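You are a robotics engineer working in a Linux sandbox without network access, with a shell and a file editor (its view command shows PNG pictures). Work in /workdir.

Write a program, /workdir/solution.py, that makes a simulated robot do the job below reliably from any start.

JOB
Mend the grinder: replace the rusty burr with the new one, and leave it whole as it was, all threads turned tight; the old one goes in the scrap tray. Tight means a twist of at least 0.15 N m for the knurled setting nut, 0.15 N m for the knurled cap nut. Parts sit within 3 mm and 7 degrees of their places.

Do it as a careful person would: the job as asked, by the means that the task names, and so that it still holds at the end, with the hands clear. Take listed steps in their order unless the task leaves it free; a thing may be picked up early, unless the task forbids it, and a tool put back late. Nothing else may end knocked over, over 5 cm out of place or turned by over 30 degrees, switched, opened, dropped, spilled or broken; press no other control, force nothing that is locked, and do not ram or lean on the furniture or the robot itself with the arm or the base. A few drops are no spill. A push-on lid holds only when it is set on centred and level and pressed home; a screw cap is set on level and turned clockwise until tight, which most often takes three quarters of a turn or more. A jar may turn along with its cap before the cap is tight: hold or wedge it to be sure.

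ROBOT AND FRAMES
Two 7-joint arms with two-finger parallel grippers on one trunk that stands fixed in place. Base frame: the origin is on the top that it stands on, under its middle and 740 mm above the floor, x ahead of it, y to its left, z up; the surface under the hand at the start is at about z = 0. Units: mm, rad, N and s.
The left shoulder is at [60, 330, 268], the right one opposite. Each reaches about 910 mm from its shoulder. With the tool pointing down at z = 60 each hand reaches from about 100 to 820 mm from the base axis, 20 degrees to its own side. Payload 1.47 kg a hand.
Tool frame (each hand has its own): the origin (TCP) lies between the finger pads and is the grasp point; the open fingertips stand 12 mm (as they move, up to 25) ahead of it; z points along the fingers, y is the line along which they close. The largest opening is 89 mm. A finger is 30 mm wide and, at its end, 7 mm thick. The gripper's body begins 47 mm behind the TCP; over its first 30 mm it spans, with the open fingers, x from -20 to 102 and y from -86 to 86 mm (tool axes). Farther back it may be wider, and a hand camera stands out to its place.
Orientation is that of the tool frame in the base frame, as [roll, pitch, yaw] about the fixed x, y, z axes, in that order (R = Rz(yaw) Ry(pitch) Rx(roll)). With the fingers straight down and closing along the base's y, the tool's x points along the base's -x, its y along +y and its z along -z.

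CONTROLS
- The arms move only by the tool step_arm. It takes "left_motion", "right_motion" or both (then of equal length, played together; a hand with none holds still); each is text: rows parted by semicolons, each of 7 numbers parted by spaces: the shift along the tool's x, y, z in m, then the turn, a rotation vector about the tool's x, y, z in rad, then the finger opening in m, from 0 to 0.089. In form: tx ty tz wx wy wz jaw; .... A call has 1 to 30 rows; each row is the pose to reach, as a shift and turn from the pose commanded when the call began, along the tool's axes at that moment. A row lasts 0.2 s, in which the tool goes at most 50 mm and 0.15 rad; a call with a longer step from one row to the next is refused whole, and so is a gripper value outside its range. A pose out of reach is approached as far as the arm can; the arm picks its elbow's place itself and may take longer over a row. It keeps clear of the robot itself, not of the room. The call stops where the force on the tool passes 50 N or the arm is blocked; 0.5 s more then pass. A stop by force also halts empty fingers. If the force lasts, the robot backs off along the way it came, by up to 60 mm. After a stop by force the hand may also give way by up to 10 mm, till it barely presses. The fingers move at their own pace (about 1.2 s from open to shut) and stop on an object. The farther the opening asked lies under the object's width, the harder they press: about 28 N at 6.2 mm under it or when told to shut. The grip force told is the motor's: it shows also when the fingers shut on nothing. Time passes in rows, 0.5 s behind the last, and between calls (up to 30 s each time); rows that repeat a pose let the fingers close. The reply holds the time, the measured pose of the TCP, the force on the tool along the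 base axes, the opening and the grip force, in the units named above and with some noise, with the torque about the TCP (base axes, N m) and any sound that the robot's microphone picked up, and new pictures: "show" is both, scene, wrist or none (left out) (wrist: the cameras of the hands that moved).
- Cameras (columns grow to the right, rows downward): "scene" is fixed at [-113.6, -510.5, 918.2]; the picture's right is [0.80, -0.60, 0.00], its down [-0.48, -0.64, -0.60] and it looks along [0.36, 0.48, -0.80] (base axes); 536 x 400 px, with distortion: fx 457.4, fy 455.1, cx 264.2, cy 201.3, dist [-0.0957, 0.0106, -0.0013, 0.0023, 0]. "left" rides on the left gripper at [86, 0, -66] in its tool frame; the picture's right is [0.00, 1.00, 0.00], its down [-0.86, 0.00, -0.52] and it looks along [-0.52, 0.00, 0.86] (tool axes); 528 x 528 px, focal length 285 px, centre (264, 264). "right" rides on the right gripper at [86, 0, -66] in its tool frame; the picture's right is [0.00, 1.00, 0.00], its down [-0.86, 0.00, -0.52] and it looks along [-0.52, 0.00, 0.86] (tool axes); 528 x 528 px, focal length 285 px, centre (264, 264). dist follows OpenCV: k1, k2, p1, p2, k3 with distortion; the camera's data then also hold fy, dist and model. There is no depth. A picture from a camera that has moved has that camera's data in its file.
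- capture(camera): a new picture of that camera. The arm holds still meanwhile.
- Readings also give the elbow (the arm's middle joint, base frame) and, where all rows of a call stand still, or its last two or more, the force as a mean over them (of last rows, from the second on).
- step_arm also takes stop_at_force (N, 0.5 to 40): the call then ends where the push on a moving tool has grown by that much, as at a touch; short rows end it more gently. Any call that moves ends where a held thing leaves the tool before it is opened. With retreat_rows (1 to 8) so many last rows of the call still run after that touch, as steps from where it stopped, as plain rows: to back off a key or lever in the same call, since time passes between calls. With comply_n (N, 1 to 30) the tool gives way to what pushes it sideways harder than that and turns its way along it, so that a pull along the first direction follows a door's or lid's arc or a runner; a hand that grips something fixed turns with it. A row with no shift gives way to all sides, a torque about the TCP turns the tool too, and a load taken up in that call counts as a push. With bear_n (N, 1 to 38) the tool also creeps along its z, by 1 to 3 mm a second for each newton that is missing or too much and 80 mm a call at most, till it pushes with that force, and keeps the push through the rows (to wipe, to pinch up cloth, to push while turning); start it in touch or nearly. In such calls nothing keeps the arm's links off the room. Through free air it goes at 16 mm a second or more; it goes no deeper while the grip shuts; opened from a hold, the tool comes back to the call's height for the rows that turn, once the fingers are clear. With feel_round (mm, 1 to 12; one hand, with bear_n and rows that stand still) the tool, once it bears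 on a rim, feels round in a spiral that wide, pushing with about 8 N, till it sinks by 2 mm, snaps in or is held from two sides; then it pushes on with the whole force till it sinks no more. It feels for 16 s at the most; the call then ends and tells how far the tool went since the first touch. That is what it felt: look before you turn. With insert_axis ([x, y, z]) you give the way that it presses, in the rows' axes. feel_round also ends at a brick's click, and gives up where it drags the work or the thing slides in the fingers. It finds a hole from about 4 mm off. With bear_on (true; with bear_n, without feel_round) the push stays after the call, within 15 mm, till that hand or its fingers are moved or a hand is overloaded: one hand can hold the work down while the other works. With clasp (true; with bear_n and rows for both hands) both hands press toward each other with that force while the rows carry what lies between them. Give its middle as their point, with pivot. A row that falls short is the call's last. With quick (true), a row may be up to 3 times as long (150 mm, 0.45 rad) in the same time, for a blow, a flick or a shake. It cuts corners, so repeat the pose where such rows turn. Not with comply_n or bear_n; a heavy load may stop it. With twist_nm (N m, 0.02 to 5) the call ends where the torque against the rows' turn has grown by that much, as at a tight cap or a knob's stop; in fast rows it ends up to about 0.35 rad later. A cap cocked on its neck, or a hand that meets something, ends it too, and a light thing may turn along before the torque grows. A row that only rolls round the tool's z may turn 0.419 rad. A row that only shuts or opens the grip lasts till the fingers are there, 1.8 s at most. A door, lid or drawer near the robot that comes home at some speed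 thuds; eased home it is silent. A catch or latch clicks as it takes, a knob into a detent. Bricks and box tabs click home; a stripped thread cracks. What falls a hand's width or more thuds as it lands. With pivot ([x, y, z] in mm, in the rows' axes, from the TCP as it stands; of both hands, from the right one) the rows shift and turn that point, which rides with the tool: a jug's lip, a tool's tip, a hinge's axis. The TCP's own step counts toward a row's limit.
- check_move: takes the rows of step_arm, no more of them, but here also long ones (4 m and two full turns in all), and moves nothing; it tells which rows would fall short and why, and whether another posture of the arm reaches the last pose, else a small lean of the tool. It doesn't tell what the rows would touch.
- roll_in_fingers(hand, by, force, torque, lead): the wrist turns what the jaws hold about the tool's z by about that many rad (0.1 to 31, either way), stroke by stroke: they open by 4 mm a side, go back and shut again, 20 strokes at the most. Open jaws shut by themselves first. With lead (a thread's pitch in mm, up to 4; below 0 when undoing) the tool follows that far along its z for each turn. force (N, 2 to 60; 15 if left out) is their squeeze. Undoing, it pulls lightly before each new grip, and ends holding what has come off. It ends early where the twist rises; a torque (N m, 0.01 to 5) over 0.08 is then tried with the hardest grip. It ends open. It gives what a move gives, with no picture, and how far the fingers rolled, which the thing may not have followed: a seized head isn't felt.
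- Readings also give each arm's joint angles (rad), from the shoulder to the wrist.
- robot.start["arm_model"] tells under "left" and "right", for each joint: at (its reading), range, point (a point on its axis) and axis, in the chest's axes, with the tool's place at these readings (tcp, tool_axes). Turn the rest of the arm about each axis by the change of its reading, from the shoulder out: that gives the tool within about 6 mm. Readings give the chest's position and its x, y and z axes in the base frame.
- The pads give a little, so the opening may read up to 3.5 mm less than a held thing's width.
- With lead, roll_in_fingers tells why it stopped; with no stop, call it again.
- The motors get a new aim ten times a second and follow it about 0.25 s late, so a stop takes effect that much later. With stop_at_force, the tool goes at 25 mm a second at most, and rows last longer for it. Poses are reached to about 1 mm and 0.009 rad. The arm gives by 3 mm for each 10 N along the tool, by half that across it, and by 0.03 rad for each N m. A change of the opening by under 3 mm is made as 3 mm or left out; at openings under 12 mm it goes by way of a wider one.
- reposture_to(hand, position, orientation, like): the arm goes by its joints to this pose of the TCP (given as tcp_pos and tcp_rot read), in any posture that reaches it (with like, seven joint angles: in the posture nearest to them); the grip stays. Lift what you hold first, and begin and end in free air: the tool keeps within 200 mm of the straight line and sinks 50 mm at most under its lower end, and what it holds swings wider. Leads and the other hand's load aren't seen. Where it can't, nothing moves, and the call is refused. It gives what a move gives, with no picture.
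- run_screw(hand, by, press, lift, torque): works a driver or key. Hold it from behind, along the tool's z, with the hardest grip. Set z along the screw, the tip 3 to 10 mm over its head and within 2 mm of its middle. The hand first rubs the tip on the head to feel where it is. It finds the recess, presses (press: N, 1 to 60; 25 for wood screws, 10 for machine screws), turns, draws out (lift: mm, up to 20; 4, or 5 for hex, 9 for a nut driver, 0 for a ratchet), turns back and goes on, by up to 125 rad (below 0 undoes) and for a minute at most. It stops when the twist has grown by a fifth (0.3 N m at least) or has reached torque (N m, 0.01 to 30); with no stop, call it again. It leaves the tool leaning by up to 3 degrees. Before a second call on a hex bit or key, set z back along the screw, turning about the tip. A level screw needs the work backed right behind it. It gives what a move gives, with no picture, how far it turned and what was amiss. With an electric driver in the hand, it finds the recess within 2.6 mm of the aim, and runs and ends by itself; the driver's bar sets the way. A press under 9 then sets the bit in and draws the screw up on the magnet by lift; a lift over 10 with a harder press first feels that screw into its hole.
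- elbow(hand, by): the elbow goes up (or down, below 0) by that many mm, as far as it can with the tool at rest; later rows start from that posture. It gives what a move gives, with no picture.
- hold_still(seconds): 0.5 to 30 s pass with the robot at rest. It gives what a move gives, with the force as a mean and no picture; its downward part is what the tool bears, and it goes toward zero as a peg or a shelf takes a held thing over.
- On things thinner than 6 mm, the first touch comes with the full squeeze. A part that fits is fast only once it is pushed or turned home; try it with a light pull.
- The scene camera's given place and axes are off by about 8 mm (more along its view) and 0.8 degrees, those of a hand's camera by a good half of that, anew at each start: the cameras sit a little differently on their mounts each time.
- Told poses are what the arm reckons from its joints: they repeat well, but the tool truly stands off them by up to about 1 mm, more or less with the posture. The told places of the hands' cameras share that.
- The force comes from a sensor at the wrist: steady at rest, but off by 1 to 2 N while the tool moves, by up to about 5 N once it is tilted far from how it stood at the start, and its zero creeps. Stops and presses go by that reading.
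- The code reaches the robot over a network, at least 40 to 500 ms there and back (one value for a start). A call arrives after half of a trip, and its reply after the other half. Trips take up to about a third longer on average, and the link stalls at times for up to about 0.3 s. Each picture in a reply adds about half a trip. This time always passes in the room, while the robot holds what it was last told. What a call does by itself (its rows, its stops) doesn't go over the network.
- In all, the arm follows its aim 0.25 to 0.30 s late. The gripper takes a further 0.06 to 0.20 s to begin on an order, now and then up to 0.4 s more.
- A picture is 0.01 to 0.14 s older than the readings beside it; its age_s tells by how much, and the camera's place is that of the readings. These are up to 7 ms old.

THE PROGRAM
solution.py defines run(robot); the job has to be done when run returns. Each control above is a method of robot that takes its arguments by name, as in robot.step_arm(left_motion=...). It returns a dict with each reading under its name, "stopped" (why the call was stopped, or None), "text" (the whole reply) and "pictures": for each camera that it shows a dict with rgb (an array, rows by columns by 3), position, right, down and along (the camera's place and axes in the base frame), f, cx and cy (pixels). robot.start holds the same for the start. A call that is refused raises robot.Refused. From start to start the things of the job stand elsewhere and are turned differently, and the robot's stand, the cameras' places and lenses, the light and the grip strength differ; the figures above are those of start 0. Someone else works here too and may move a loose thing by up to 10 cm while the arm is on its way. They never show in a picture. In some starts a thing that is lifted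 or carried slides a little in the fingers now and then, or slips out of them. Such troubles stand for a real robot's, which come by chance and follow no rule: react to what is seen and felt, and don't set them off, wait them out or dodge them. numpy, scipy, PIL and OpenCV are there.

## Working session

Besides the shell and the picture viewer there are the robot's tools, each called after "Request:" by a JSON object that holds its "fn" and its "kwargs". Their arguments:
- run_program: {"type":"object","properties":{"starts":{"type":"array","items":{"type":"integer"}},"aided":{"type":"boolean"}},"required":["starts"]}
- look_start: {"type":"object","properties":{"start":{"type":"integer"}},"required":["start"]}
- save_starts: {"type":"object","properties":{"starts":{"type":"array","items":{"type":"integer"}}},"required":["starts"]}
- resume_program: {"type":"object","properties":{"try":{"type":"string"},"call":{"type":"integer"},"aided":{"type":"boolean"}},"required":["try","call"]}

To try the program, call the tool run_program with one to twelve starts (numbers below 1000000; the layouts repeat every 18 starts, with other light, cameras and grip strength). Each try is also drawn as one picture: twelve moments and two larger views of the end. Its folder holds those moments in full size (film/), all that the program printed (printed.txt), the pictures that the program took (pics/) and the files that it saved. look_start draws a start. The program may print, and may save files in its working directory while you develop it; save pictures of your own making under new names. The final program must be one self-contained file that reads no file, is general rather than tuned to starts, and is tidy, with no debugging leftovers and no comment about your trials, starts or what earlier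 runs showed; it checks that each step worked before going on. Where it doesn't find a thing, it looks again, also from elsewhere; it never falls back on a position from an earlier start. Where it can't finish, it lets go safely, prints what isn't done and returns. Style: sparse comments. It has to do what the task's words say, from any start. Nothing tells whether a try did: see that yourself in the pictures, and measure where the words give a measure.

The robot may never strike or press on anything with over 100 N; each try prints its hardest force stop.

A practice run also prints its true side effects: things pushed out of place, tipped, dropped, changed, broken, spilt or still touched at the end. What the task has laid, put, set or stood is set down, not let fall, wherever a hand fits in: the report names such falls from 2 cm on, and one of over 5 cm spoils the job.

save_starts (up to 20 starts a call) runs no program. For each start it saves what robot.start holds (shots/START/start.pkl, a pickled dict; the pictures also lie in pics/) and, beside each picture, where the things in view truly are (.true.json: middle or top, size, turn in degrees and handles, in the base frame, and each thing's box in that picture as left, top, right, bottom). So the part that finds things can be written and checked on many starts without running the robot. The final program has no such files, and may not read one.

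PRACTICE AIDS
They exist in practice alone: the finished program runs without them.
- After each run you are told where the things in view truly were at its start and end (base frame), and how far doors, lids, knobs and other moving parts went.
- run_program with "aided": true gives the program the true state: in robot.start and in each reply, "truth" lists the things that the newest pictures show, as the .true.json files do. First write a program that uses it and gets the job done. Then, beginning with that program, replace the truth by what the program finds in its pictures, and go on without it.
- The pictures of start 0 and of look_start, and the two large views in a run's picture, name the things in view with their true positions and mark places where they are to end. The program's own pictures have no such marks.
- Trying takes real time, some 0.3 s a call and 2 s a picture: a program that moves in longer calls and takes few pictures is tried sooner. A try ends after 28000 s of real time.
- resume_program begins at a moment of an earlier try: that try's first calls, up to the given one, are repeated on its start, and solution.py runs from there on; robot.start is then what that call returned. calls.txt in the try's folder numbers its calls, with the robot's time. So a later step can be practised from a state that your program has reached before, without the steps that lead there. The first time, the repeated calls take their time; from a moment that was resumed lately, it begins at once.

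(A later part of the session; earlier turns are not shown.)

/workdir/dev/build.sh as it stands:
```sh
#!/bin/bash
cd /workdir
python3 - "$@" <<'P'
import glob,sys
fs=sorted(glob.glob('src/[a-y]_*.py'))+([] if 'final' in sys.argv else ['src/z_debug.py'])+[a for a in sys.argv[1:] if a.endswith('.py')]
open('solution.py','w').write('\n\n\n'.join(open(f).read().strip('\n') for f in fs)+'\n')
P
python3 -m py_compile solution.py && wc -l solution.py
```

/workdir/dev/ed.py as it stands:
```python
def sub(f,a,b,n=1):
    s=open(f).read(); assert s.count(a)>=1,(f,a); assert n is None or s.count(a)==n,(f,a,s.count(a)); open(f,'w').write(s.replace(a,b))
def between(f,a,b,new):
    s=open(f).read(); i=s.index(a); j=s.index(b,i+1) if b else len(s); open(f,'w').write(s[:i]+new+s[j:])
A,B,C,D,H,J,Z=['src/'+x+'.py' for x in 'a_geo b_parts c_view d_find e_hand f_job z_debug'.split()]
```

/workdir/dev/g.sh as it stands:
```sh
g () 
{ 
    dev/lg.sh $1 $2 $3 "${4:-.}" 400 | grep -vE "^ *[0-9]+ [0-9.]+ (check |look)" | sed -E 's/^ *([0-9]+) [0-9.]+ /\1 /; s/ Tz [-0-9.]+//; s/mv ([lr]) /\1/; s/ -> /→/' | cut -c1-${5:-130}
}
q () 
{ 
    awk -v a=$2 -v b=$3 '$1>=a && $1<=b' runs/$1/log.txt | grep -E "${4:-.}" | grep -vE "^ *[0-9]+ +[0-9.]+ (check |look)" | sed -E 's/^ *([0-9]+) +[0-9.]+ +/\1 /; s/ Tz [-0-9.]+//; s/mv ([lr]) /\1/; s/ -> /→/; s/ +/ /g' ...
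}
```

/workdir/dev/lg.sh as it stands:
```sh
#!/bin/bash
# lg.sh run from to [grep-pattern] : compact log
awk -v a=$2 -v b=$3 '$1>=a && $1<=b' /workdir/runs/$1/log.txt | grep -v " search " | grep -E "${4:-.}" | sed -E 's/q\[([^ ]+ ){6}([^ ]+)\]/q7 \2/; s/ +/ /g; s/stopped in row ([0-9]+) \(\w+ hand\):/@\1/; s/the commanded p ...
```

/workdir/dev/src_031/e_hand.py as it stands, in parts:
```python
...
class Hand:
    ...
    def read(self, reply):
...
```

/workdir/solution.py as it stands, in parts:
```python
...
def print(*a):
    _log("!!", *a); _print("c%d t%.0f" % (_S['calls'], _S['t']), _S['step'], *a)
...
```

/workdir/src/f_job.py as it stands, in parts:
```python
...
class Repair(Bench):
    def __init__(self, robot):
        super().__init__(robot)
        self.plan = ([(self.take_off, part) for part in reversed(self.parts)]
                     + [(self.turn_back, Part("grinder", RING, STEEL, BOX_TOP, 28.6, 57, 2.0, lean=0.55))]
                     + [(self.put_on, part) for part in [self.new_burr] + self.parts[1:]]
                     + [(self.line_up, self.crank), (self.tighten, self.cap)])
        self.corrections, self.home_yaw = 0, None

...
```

Request:
{"fn": "run_program", "kwargs": {"starts": [56,64,65]}}

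```text
start 56: the program ran to its end; ended at 1261 s after 602 calls; force stops 0; side effects: none; picture: runs/032_start56/film.png
truly, at the start (base frame, mm): hand grinder middle [179.0, -140.0, 91.0], turned -138.0 degrees; new burr middle [265.0, -378.0, 23.0], turned -90.0 degrees; spacer sleeve middle [179.0, -140.0, 122.0], turned -138.0 degrees; brass hopper middle [179.0, -140.0, 114.0], turned -138.0 degrees; grinder crank middle [151.0, -165.0, 175.0], turned -138.0 degrees; knurled setting nut middle [179.0, -140.0, 152.0], turned -138.0 degrees; knurled cap nut middle [179.0, -140.0, 180.0], turned -138.0 degrees; rusty burr middle [179.0, -140.0, 97.0], turned -138.0 degrees; mill scrap top [248.0, 197.0, 4.0], turned -73.0 degrees; leaflet middle [559.0, 152.0, 753.0], turned -90.0 degrees; leaflet middle [545.0, -70.0, 133.0], turned -90.0 degrees; spares mat middle [265.0, -378.0, 3.0], turned -90.0 degrees
truly, at the end (base frame, mm): hand grinder middle [179.0, -140.0, 91.0], turned -138.0 degrees; new burr middle [179.0, -140.0, 97.0], turned 65.0 degrees; spacer sleeve middle [179.0, -140.0, 122.0], turned 2.0 degrees; brass hopper middle [180.0, -140.0, 114.0], turned -139.0 degrees; grinder crank middle [152.0, -165.0, 175.0], turned -137.0 degrees; knurled setting nut middle [179.0, -140.0, 152.0], turned -77.0 degrees; knurled cap nut middle [179.0, -140.0, 180.0], turned 8.0 degrees; rusty burr middle [249.0, 196.0, 21.0], turned -105.0 degrees; mill scrap top [248.0, 197.0, 4.0], turned -73.0 degrees; spares mat middle [265.0, -378.0, 3.0], turned -90.0 degrees; checked napkin middle [498.0, -454.0, 22.0], its own corners [[587.0, -396.0, 1.0], [525.0, -505.0, 1.0], [519.0, -530.0, 1.0], [391.0, -335.0, 1.0]], 26%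 lying open
truly, parts that move: hand grinder drawer slides from 0 (shut) to 60 (open) mm: -0 at the start, -0 to -0 on the way, 0 at the end
c252 t542 take_off rusty burr Not done: the grinder is not turned as it was
c465 t974 put_on cap nut the cap nut has left the left hand
end t1261 calls 602

start 64: the program ran to its end; ended at 1122 s after 500 calls; force stops 0; side effects: none; picture: runs/032_start64/film.png
truly, at the start (base frame, mm): hand grinder middle [356.0, 129.0, 91.0], turned -93.0 degrees; new burr middle [315.0, -228.0, 23.0], turned -90.0 degrees; spacer sleeve middle [356.0, 129.0, 122.0], turned -93.0 degrees; brass hopper middle [356.0, 129.0, 114.0], turned -93.0 degrees; grinder crank middle [354.0, 91.0, 175.0], turned -93.0 degrees; knurled setting nut middle [356.0, 129.0, 152.0], turned -93.0 degrees; knurled cap nut middle [356.0, 129.0, 180.0], turned -93.0 degrees; rusty burr middle [356.0, 129.0, 97.0], turned -93.0 degrees; mill scrap top [315.0, 352.0, 4.0], turned -90.0 degrees; scrap tray middle [315.0, 352.0, 15.0], turned -90.0 degrees; hand grinder drawer middle [339.0, 130.0, 28.0], slid to 0.0 (shut 0.0, open 60.0); yellow t-shirt middle [563.0, 441.0, 32.0], its own corners (two of the hem, then the upper outer ends) [[484.0, 437.0, 1.0], [556.0, 445.0, 1.0], [612.0, 343.0, 1.0], [509.0, 518.0, 1.0]], the middle of its top edge [647.0, 419.0, 5.0], 21% lying open; leaflet middle [580.0, 52.0, 133.0], turned -86.0 degrees
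truly, at the end (base frame, mm): hand grinder middle [356.0, 129.0, 91.0], turned -93.0 degrees; new burr middle [356.0, 128.0, 97.0], turned -159.0 degrees; spacer sleeve middle [355.0, 128.0, 122.0], turned -136.0 degrees; brass hopper middle [355.0, 128.0, 114.0], turned -93.0 degrees; grinder crank middle [354.0, 92.0, 175.0], turned -94.0 degrees; knurled setting nut middle [356.0, 129.0, 152.0], turned -176.0 degrees; knurled cap nut middle [356.0, 129.0, 180.0], turned 138.0 degrees; rusty burr middle [314.0, 352.0, 21.0], turned -54.0 degrees; mill scrap top [315.0, 352.0, 4.0], turned -90.0 degrees; scrap tray middle [315.0, 352.0, 15.0], turned -90.0 degrees
truly, parts that move: hand grinder drawer slides from 0 (shut) to 60 (open) mm: 0 at the start, 0 to 0 on the way, 0 at the end
c254 t579 take_off rusty burr Not done: the grinder is not turned as it was
end t1122 calls 500

start 65: the program ran to its end; ended at 1186 s after 508 calls; force stops 0; side effects: none; picture: runs/032_start65/film.png
truly, at the start (base frame, mm): hand grinder middle [159.0, 29.0, 91.0], turned -59.0 degrees; new burr middle [265.0, -228.0, 23.0], turned -90.0 degrees; spacer sleeve middle [159.0, 29.0, 122.0], turned -59.0 degrees; brass hopper middle [159.0, 29.0, 114.0], turned -59.0 degrees; grinder crank middle [178.0, -3.0, 175.0], turned -59.0 degrees; knurled setting nut middle [159.0, 29.0, 152.0], turned -59.0 degrees; knurled cap nut middle [159.0, 29.0, 180.0], turned -59.0 degrees; rusty burr middle [159.0, 29.0, 97.0], turned -59.0 degrees; mill scrap top [236.0, 322.0, 4.0], turned -73.0 degrees; leaflet middle [524.0, 38.0, 133.0], turned -88.0 degrees; leaflet middle [559.0, 302.0, 753.0], turned -90.0 degrees; scrap tray middle [236.0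, 322.0, 15.0], turned -73.0 degrees; hand grinder drawer middle [144.0, 20.0, 28.0], slid to 0.0 (shut 0.0, open 60.0)
truly, at the end (base frame, mm): hand grinder middle [159.0, 28.0, 91.0], turned -34.0 degrees; new burr middle [159.0, 27.0, 97.0], turned -135.0 degrees; brass hopper middle [160.0, 27.0, 114.0], turned -34.0 degrees; grinder crank middle [190.0, 8.0, 175.0], turned -34.0 degrees; knurled setting nut middle [159.0, 28.0, 152.0], turned 145.0 degrees; knurled cap nut middle [159.0, 28.0, 180.0], turned 141.0 degrees; rusty burr middle [236.0, 322.0, 21.0], turned -25.0 degrees; mill scrap top [236.0, 322.0, 4.0], turned -73.0 degrees; scrap tray middle [236.0, 322.0, 15.0], turned -73.0 degrees; yellow t-shirt middle [513.0, 441.0, 32.0], its own corners (two of the hem, then the upper outer ends) [[434.0, 437.0, 1.0], [506.0, 445.0, 1.0], [562.0, 343.0, 1.0], [458.0, 518.0, 1.0]], the middle of its top edge [597.0, 419.0, 5.0], 21% lying open; leaflet middle [559.0, 302.0, 753.0], turned -90.0 degrees
truly, parts that move: hand grinder drawer slides from 0 (shut) to 60 (open) mm: 0 at the start, 0 to 0 on the way, 0 at the end
c264 t586 take_off rusty burr Not done: the grinder is not turned as it was
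end t1186 calls 508
```

```bash
cd /workdir; source dev/g.sh; q 032_start56 168 176 "check_gr|note_yaw|!!" 200; q 032_start56 233 246 . 220; echo; q 032_start65 215 264 . 220 | cut -c1-220 | sed -E 's/q\[[^]]*\]//'
```

```text
171 check_grinder [ 178.8 -140.6 0. ] y41.9 t0.0 
233 roomiest left n21 [ 180.4 -141.8 108. ] tw 0.5 lean 0.6
233 best_grip left grinder tw 0.5 lean 0.55 crowd 132
234 l2 [ 1. -0. 1.7] -0.00→[180.9, -141.7, 234.7] q[1.16 0.50 0.07 1.35 0.18 1.80 0.41] F [-1.6 1.1 -1.6] o 76.8 
235 check_grinder [ 178.3 -139.7 -0. ] y41.1 t0.0 
236 l4 [-0. 0.1 0. ] -0.00→[180.9, -141.7, 234.9] q[1.16 0.50 0.07 1.35 0.18 1.80 0.41] F [-1.6 1.1 -1.8] o 68.9 
237 l20 [51.1 0. 83.3] -0.00→[180.1, -141.7, 137.4] q[1.19 0.56 0.04 1.52 0.18 1.57 0.36] F [-1.5 0.9 -1.6] o 68.9 
238 l7 [15.4 0. 25. ] 0.00→[180.4, -142.0, 107.5] q[1.19 0.60 0.04 1.55 0.18 1.50 0.35] F [-1.2 1.1 -1.6] o 68.9 
239 l3 [0. 0. 0.] 0.00→[180.5, -141.9, 107.5] q[1.19 0.60 0.04 1.55 0.18 1.50 0.35] F [-1.6 1.1 -1.5] o 60.0 
240 l3 [0. 0. 0.] 0.00→[180.5, -141.9, 107.4] q[1.19 0.60 0.04 1.55 0.18 1.50 0.35] F [-1.6 0.9 -1.5] o 68.9 
240 == back_off 
241 l20 [-52. -0.1 -84.8] 0.00→[180.4, -141.7, 207.5] q[1.17 0.51 0.06 1.41 0.18 1.73 0.39] F [-1.6 0.9 -1.7] o 68.9 
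242 l6 [-15.6 -0. -25.4] 0.00→[180.6, -142.0, 237.7] q[1.16 0.50 0.07 1.34 0.18 1.81 0.41] F [-1.4 0.8 -1.8] o 68.9 
243 roomiest left n21 [ 180.3 -141.9 108. ] tw 0.5 lean 0.5
243 best_grip left grinder tw 0.5 lean 0.55 crowd 135
244 l2 [1. 0.1 1.7] 0.00→[180.6, -141.9, 235.1] q[1.16 0.50 0.07 1.34 0.18 1.80 0.41] F [-1.4 1. -1.9] o 76.8 
245 check_grinder [ 178.3 -139.6 -0. ] y41.2 t0.0 
246 l4 [-0. -0.1 0. ] 0.00→[180.6, -141.9, 235.2] q[1.16 0.50 0.07 1.35 0.18 1.80 0.40] F [-1.5 0.8 -1.7] o 68.9 

215 l9 [ 7.7 -0. 16.3] 0.00→[247.3, 321.4, 50.3]  F [-0.1 0.4 0. ] o 19.2 stopped in row 7 (left hand): touch
216 l3 [0. 0. 0.] 0.00→[247.3, 321.4, 50.2]  F [-0.2 0.5 -0.6] o 38.0 
217 l2 [ 0. -0. -48.] 0.00→[267.1, 320.5, 93.6]  F [-0.3 0.3 -0.5] o 38.0 
218 search r10 0.83 [235.5 321.7 3.6] y0.0 t0.0
218 spot rusty burr True [235.5 321.7 4. ] y-0.0 t0.0 
219 elbow left [0.496, -0.325, -0.463, 2.74, -0.138, 1.141, 0.126] 
219 == turn_back grinder
220 roomiest left n21 [158.2 25.7 108. ] tw -0.7 lean 0.5
220 best_grip left grinder tw -0.8 lean 0.55 crowd 124
221 l20 [-147.7 299.5 -88.8] 1.72→[158.9, 25.4, 236.8]  F [ 0.1 0.2 -0.8] o 76.7 
222 l1 [-0. 0.1 -0. ] 0.00→[158.7, 25.8, 236.7]  F [ 0.4 0.3 -1. ] o 76.7 
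223 l2 [1.1 0.1 1.6] -0.00→[158.7, 25.6, 234.6]  F [ 0.4 0.3 -0.7] o 76.7 
224 check_grinder [158.8 28.2 -0. ] y30.7 t0.0 
225 l4 [ 0.4 0.6 -0.2] -0.00→[158.5, 25.5, 234.5]  F [ 0. 0.2 -0.7] o 68.9 
226 l20 [51. 0.1 83.2] -0.00→[158.6, 25.6, 136.9]  F [ 0. 0.1 -0.8] o 68.9 
227 l7 [15.3 0.2 24.9] -0.00→[157.9, 25.7, 108.2]  F [ 0. -0.1 -1.1] o 68.9 
228 l3 [0. 0. 0.] 0.00→[158.0, 25.7, 107.4]  F [ 0.1 0.4 -0.8] o 58.8 
229 l7 [-0.5 -1.6 0.3] -0.51→[159.6, 24.8, 107.2]  F [-0.8 -0.3 -1.1] o 60.1 
229 == back_off 
230 l3 [0. 0. 0.] 0.00→[159.6, 25.2, 107.9]  F [-0. -0. -1.6] o 69.7 
231 l20 [-51.8 -0. -84.6] 0.00→[159.7, 25.0, 207.2]  F [-0.4 -0.2 -0.8] o 69.7 
232 l6 [-15.6 0. -25.3] 0.00→[159.4, 25.2, 236.7]  F [ 0.2 0. -1.1] o 69.7 
233 == back_off 
234 l1 [-0. -0. -0.1] 0.00→[159.4, 25.1, 236.8]  F [-0.1 0.2 -1.2] o 69.7 
235 roomiest left n21 [159. 24.8 108. ] tw -0.2 lean 0.5
235 best_grip left grinder tw -0.2 lean 0.55 crowd 124
236 l2 [1.3 0.4 1.4] 0.09→[159.2, 24.3, 234.5]  F [-0.4 -0.3 -1. ] o 76.7 
237 check_grinder [158.7 27.8 -0. ] y56.2 t0.0 
238 l4 [-0.2 0.2 0.1] 0.00→[159.3, 24.3, 234.6]  F [-0.3 -0.2 -1. ] o 68.9 
239 l20 [50.9 0.1 83.2] 0.00→[158.7, 25.1, 136.9]  F [ 0.3 -0.1 -0.9] o 68.9 
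240 l7 [15.3 -0. 24.9] -0.00→[158.9, 25.0, 108.2]  F [ 0. 0.1 -0.8] o 68.9 
241 l3 [0. 0. 0.] 0.00→[159.3, 24.9, 108.4]  F [ 0.1 -0.3 -0.7] o 59.3 
242 l3 [0. 0. 0.] 0.00→[159.3, 24.9, 108.4]  F [-0.1 -0.3 -0.8] o 69.2 
242 == back_off 
243 l20 [-51.6 0.1 -84.5] 0.00→[158.9, 24.7, 207.4]  F [-0.3 -0.1 -1.2] o 69.2 
244 l6 [-15.5 -0. -25.3] -0.00→[158.8, 24.9, 236.9]  F [-0.4 0.1 -1.2] o 69.2 
245 roomiest left n21 [158.9 24.9 108. ] tw -0.2 lean 0.6
245 best_grip left grinder tw -0.2 lean 0.55 crowd 124
246 l2 [1. 0.1 1.7] -0.00→[158.5, 24.8, 234.7]  F [ 0.1 -0.1 -0.6] o 77.2 
247 check_grinder [158.5 27.9 -0. ] y56.2 t0.0 
248 l4 [-0.1 0.2 0.1] 0.00→[158.5, 24.9, 234.8]  F [-0.1 -0.1 -0.7] o 69.2 
249 l20 [51.1 0. 83.2] 0.00→[158.2, 25.0, 136.7]  F [-0.2 0. -0.9] o 69.2 
250 l7 [15.3 -0.1 24.9] -0.00→[158.8, 25.1, 108.0]  F [ 0.1 -0.2 -1. ] o 69.2 
251 l3 [0. 0. 0.] 0.00→[159.3, 25.0, 108.3]  F [ 1.5 -0.8 -0.8] o 59.3 
252 l3 [0. 0. 0.] 0.00→[158.3, 25.6, 107.9]  F [ 0.3 -0.4 -1.2] o 69.2 
252 == back_off 
253 l20 [-51.8 0.1 -84.6] 0.00→[158.3, 25.2, 207.6]  F [ 0.1 0.1 -1.6] o 69.2 
254 l6 [-15.5 -0.1 -25.3] 0.00→[158.7, 25.0, 237.5]  F [-0.5 -0.1 -1.1] o 69.2 
255 roomiest left n21 [158.6 25. 108. ] tw -0.2 lean 0.6
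255 best_grip left grinder tw -0.2 lean 0.55 crowd 124
256 l2 [1.2 0.1 1.7] -0.00→[158.7, 25.1, 235.0]  F [ 0. -0.2 -1.1] o 77.2 
257 check_grinder [158.7 27.9 -0. ] y56.2 t0.0 
258 l4 [ 0. -0.2 -0. ] 0.00→[158.8, 25.1, 235.0]  F [-0.1 0. -1.1] o 69.2 
259 l20 [51.2 0. 83.2] 0.00→[158.9, 25.0, 137.3]  F [ 0.1 0.1 -1. ] o 69.2 
260 l7 [15.4 0. 25. ] 0.00→[158.5, 24.7, 107.9]  F [ 0.2 0.3 -1. ] o 69.2 
261 l3 [0. 0. 0.] 0.00→[159.3, 24.5, 108.3]  F [ 1.9 -0.4 -0.8] o 59.3 
262 l3 [0. 0. 0.] 0.00→[159.0, 24.6, 108.0]  F [ 0.6 -0.2 -1.1] o 69.2 
262 == back_off 
263 l20 [-51.6 -0. -84.7] 0.00→[158.6, 24.6, 206.6]  F [ 0. -0.1 -1.2] o 69.2 
264 l6 [-15.6 -0.1 -25.5] 0.00→[158.5, 24.7, 236.8]  F [-0.8 -0.3 -1.1] o 69.2 
264 !! Not done: the grinder is not turned as it was
```

```bash
cd /workdir && python3 - <<'P'
exec(open('dev/ed.py').read())
sub(J,'BOX_TOP, 28.6, 57, 2.0, lean=0.55','BOX_TOP, 30, 60, 2.0, lean=0.55')
P
cat > dev/x13.py <<'P'
_nc = Repair.note_crank
def _nc2(self):
    _nc(self); self.home_yaw += 0.75 * (1 if self.grinder.p[1] > 0 else -1); self.plan = self.plan[:7]
Repair.note_crank = _nc2
P
dev/build.sh dev/x13.py
```

```text
1933 solution.py
```

Request:
{"fn": "run_program", "kwargs": {"starts": [56,64]}}

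```text
start 56: the program ran to its end; ended at 617 s after 279 calls; force stops 0; side effects: none; picture: runs/033_start56/film.png
truly, at the start (base frame, mm): hand grinder middle [179.0, -140.0, 91.0], turned -138.0 degrees; new burr middle [265.0, -378.0, 23.0], turned -90.0 degrees; spacer sleeve middle [179.0, -140.0, 122.0], turned -138.0 degrees; brass hopper middle [179.0, -140.0, 114.0], turned -138.0 degrees; grinder crank middle [151.0, -165.0, 175.0], turned -138.0 degrees; knurled setting nut middle [179.0, -140.0, 152.0], turned -138.0 degrees; knurled cap nut middle [179.0, -140.0, 180.0], turned -138.0 degrees; rusty burr middle [179.0, -140.0, 97.0], turned -138.0 degrees; mill scrap top [248.0, 197.0, 4.0], turned -73.0 degrees; leaflet middle [559.0, 152.0, 753.0], turned -90.0 degrees; leaflet middle [545.0, -70.0, 133.0], turned -90.0 degrees; spares mat middle [265.0, -378.0, 3.0], turned -90.0 degrees
truly, at the end (base frame, mm): hand grinder middle [181.0, -138.0, 91.0], turned -168.0 degrees; new burr middle [265.0, -378.0, 23.0], turned -90.0 degrees; spacer sleeve middle [350.0, 60.0, 8.0], turned -91.0 degrees; brass hopper middle [190.0, 40.0, 34.0], turned -65.0 degrees; grinder crank middle [338.0, -242.0, 18.0], turned -37.0 degrees; knurled setting nut middle [349.0, -100.0, 6.0], turned 157.0 degrees; knurled cap nut middle [290.0, -19.0, 10.0], turned 161.0 degrees; rusty burr middle [249.0, 196.0, 21.0], turned -106.0 degrees; mill scrap top [248.0, 197.0, 4.0], turned -73.0 degrees; spares mat middle [265.0, -378.0, 3.0], turned -90.0 degrees; checked napkin middle [498.0, -454.0, 22.0], its own corners [[587.0, -396.0, 1.0], [525.0, -505.0, 1.0], [519.0, -530.0, 1.0], [391.0, -335.0, 1.0]], 26% lying open
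truly, parts that move: hand grinder drawer slides from 0 (shut) to 60 (open) mm: -0 at the start, -0 to -0 on the way, 0 at the end
c167 t382 take_off hopper the hopper has left the left hand
end t617 calls 279

start 64: the program ran to its end; ended at 563 s after 247 calls; force stops 0; side effects: none; picture: runs/033_start64/film.png
truly, at the start (base frame, mm): hand grinder middle [356.0, 129.0, 91.0], turned -93.0 degrees; new burr middle [315.0, -228.0, 23.0], turned -90.0 degrees; spacer sleeve middle [356.0, 129.0, 122.0], turned -93.0 degrees; brass hopper middle [356.0, 129.0, 114.0], turned -93.0 degrees; grinder crank middle [354.0, 91.0, 175.0], turned -93.0 degrees; knurled setting nut middle [356.0, 129.0, 152.0], turned -93.0 degrees; knurled cap nut middle [356.0, 129.0, 180.0], turned -93.0 degrees; rusty burr middle [356.0, 129.0, 97.0], turned -93.0 degrees; mill scrap top [315.0, 352.0, 4.0], turned -90.0 degrees; scrap tray middle [315.0, 352.0, 15.0], turned -90.0 degrees; hand grinder drawer middle [339.0, 130.0, 28.0], slid to 0.0 (shut 0.0, open 60.0); yellow t-shirt middle [563.0, 441.0, 32.0], its own corners (two of the hem, then the upper outer ends) [[484.0, 437.0, 1.0], [556.0, 445.0, 1.0], [612.0, 343.0, 1.0], [509.0, 518.0, 1.0]], the middle of its top edge [647.0, 419.0, 5.0], 21% lying open; leaflet middle [580.0, 52.0, 133.0], turned -86.0 degrees
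truly, at the end (base frame, mm): hand grinder middle [355.0, 128.0, 91.0], turned -58.0 degrees; new burr middle [315.0, -228.0, 23.0], turned -90.0 degrees; spacer sleeve middle [250.0, 19.0, 8.0], turned -148.0 degrees; brass hopper middle [171.0, -100.0, 34.0], turned -75.0 degrees; grinder crank middle [399.0, -56.0, 18.0], turned -76.0 degrees; knurled setting nut middle [190.0, 61.0, 6.0], turned 10.0 degrees; knurled cap nut middle [290.0, -40.0, 10.0], turned -9.0 degrees; rusty burr middle [315.0, 352.0, 21.0], turned -17.0 degrees; mill scrap top [315.0, 352.0, 4.0], turned -90.0 degrees; scrap tray middle [315.0, 352.0, 15.0], turned -90.0 degrees
truly, parts that move: hand grinder drawer slides from 0 (shut) to 60 (open) mm: 0 at the start, 0 to 0 on the way, 0 at the end
end t563 calls 247
```

```bash
cd /workdir && dev/build.sh final && python3 - <<'P'
import ast,re,collections
s=open('solution.py').read(); t=ast.parse(s)
names=collections.Counter(re.findall(r'[A-Za-z_][A-Za-z_0-9]*',s))
for n in ast.walk(t):
    if isinstance(n,(ast.FunctionDef,ast.ClassDef)) and names[n.name]<2: print('unused',n.name)
    if isinstance(n,ast.Name) and isinstance(n.ctx,ast.Store) and names[n.id]<2: print('unused var',n.id)
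    if isinstance(n,ast.Attribute) and isinstance(n.ctx,ast.Store) and names[n.attr]<2: print('unused attr',n.attr)
    if isinstance(n,ast.alias) and names[n.asname or n.name]<2: print('unused import',n.name)
    if isinstance(n,ast.FunctionDef):
        used={x.id for x in ast.walk(n) if isinstance(x,ast.Name) and isinstance(x.ctx,ast.Load)}
        for a in n.args.args:
            if a.arg not in used and a.arg!='self': print('unused arg',n.name,a.arg)
        for x in ast.walk(n):
            if isinstance(x,ast.Name) and isinstance(x.ctx,ast.Store) and x.id not in used and x.id!='_': print('unused local',n.name,x.id)
print(max(map(len,s.split('\n'))), 'open(' in s, 'truth' in s)
P
cp solution.py dev/final_034.py; cp -r src dev/src_034; sed -n 132,160p src/e_hand.py
```

```text
1853 solution.py
unused __matmul__
unused __post_init__
131 False False
            spin = turn_between(self.pose.R, pose.R)
            last = min(spin, spin * (1 - 2 * PI / (np.linalg.norm(spin) + 1e-9)), key=lambda v: np.linalg.norm(v - last))
            rows.append((self.pose.local(pose.p), last, self.jaw))
        return rows

    def send(self, rows, **options):
        """Play rows of (shift, turn, jaw) and keep track of the commanded pose; tells if a touch ended them."""
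        try:
            reply = self.robot.step_arm(**self.motion(rows), **options)
        except self.robot.Refused as refusal:
            raise Setback(f"a move was refused: {refusal}")
        self.read(reply)
        start, (shift, spin, self.jaw), stopped = self.pose, rows[-1], reply["stopped"] or ""
        goal = start @ Pose(shift, turn(spin))
        error, slant = self.measured.p - goal.p, turn_between(goal.R, self.measured.R)
        short = np.linalg.norm(error) > 5 or np.linalg.norm(slant) > 0.08
        if "on the row's line" in stopped:
            way = (goal.p - start.p) / max(np.linalg.norm(goal.p - start.p), 1e-6)
            self.pose = Pose(goal.p + way * (error @ way), goal.R)
        elif stopped or short:
            self.pose = self.measured
        elif np.linalg.norm(self.force) < 2.5 and abs(self.torque[2]) < 0.05:
            self.pose = Pose(goal.p + 0.2 * error, goal.R @ turn(0.2 * slant))
        else:
            self.pose = goal
        if self.part and ("left the tool" in stopped or self.opening < self.gripped - 7):
            part, self.part = self.part, None
            part.pose, part.lost = upright(at(self.held.p, 0)), True
            raise Setback(f"the {part.name} has left the {self.name} hand")
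```

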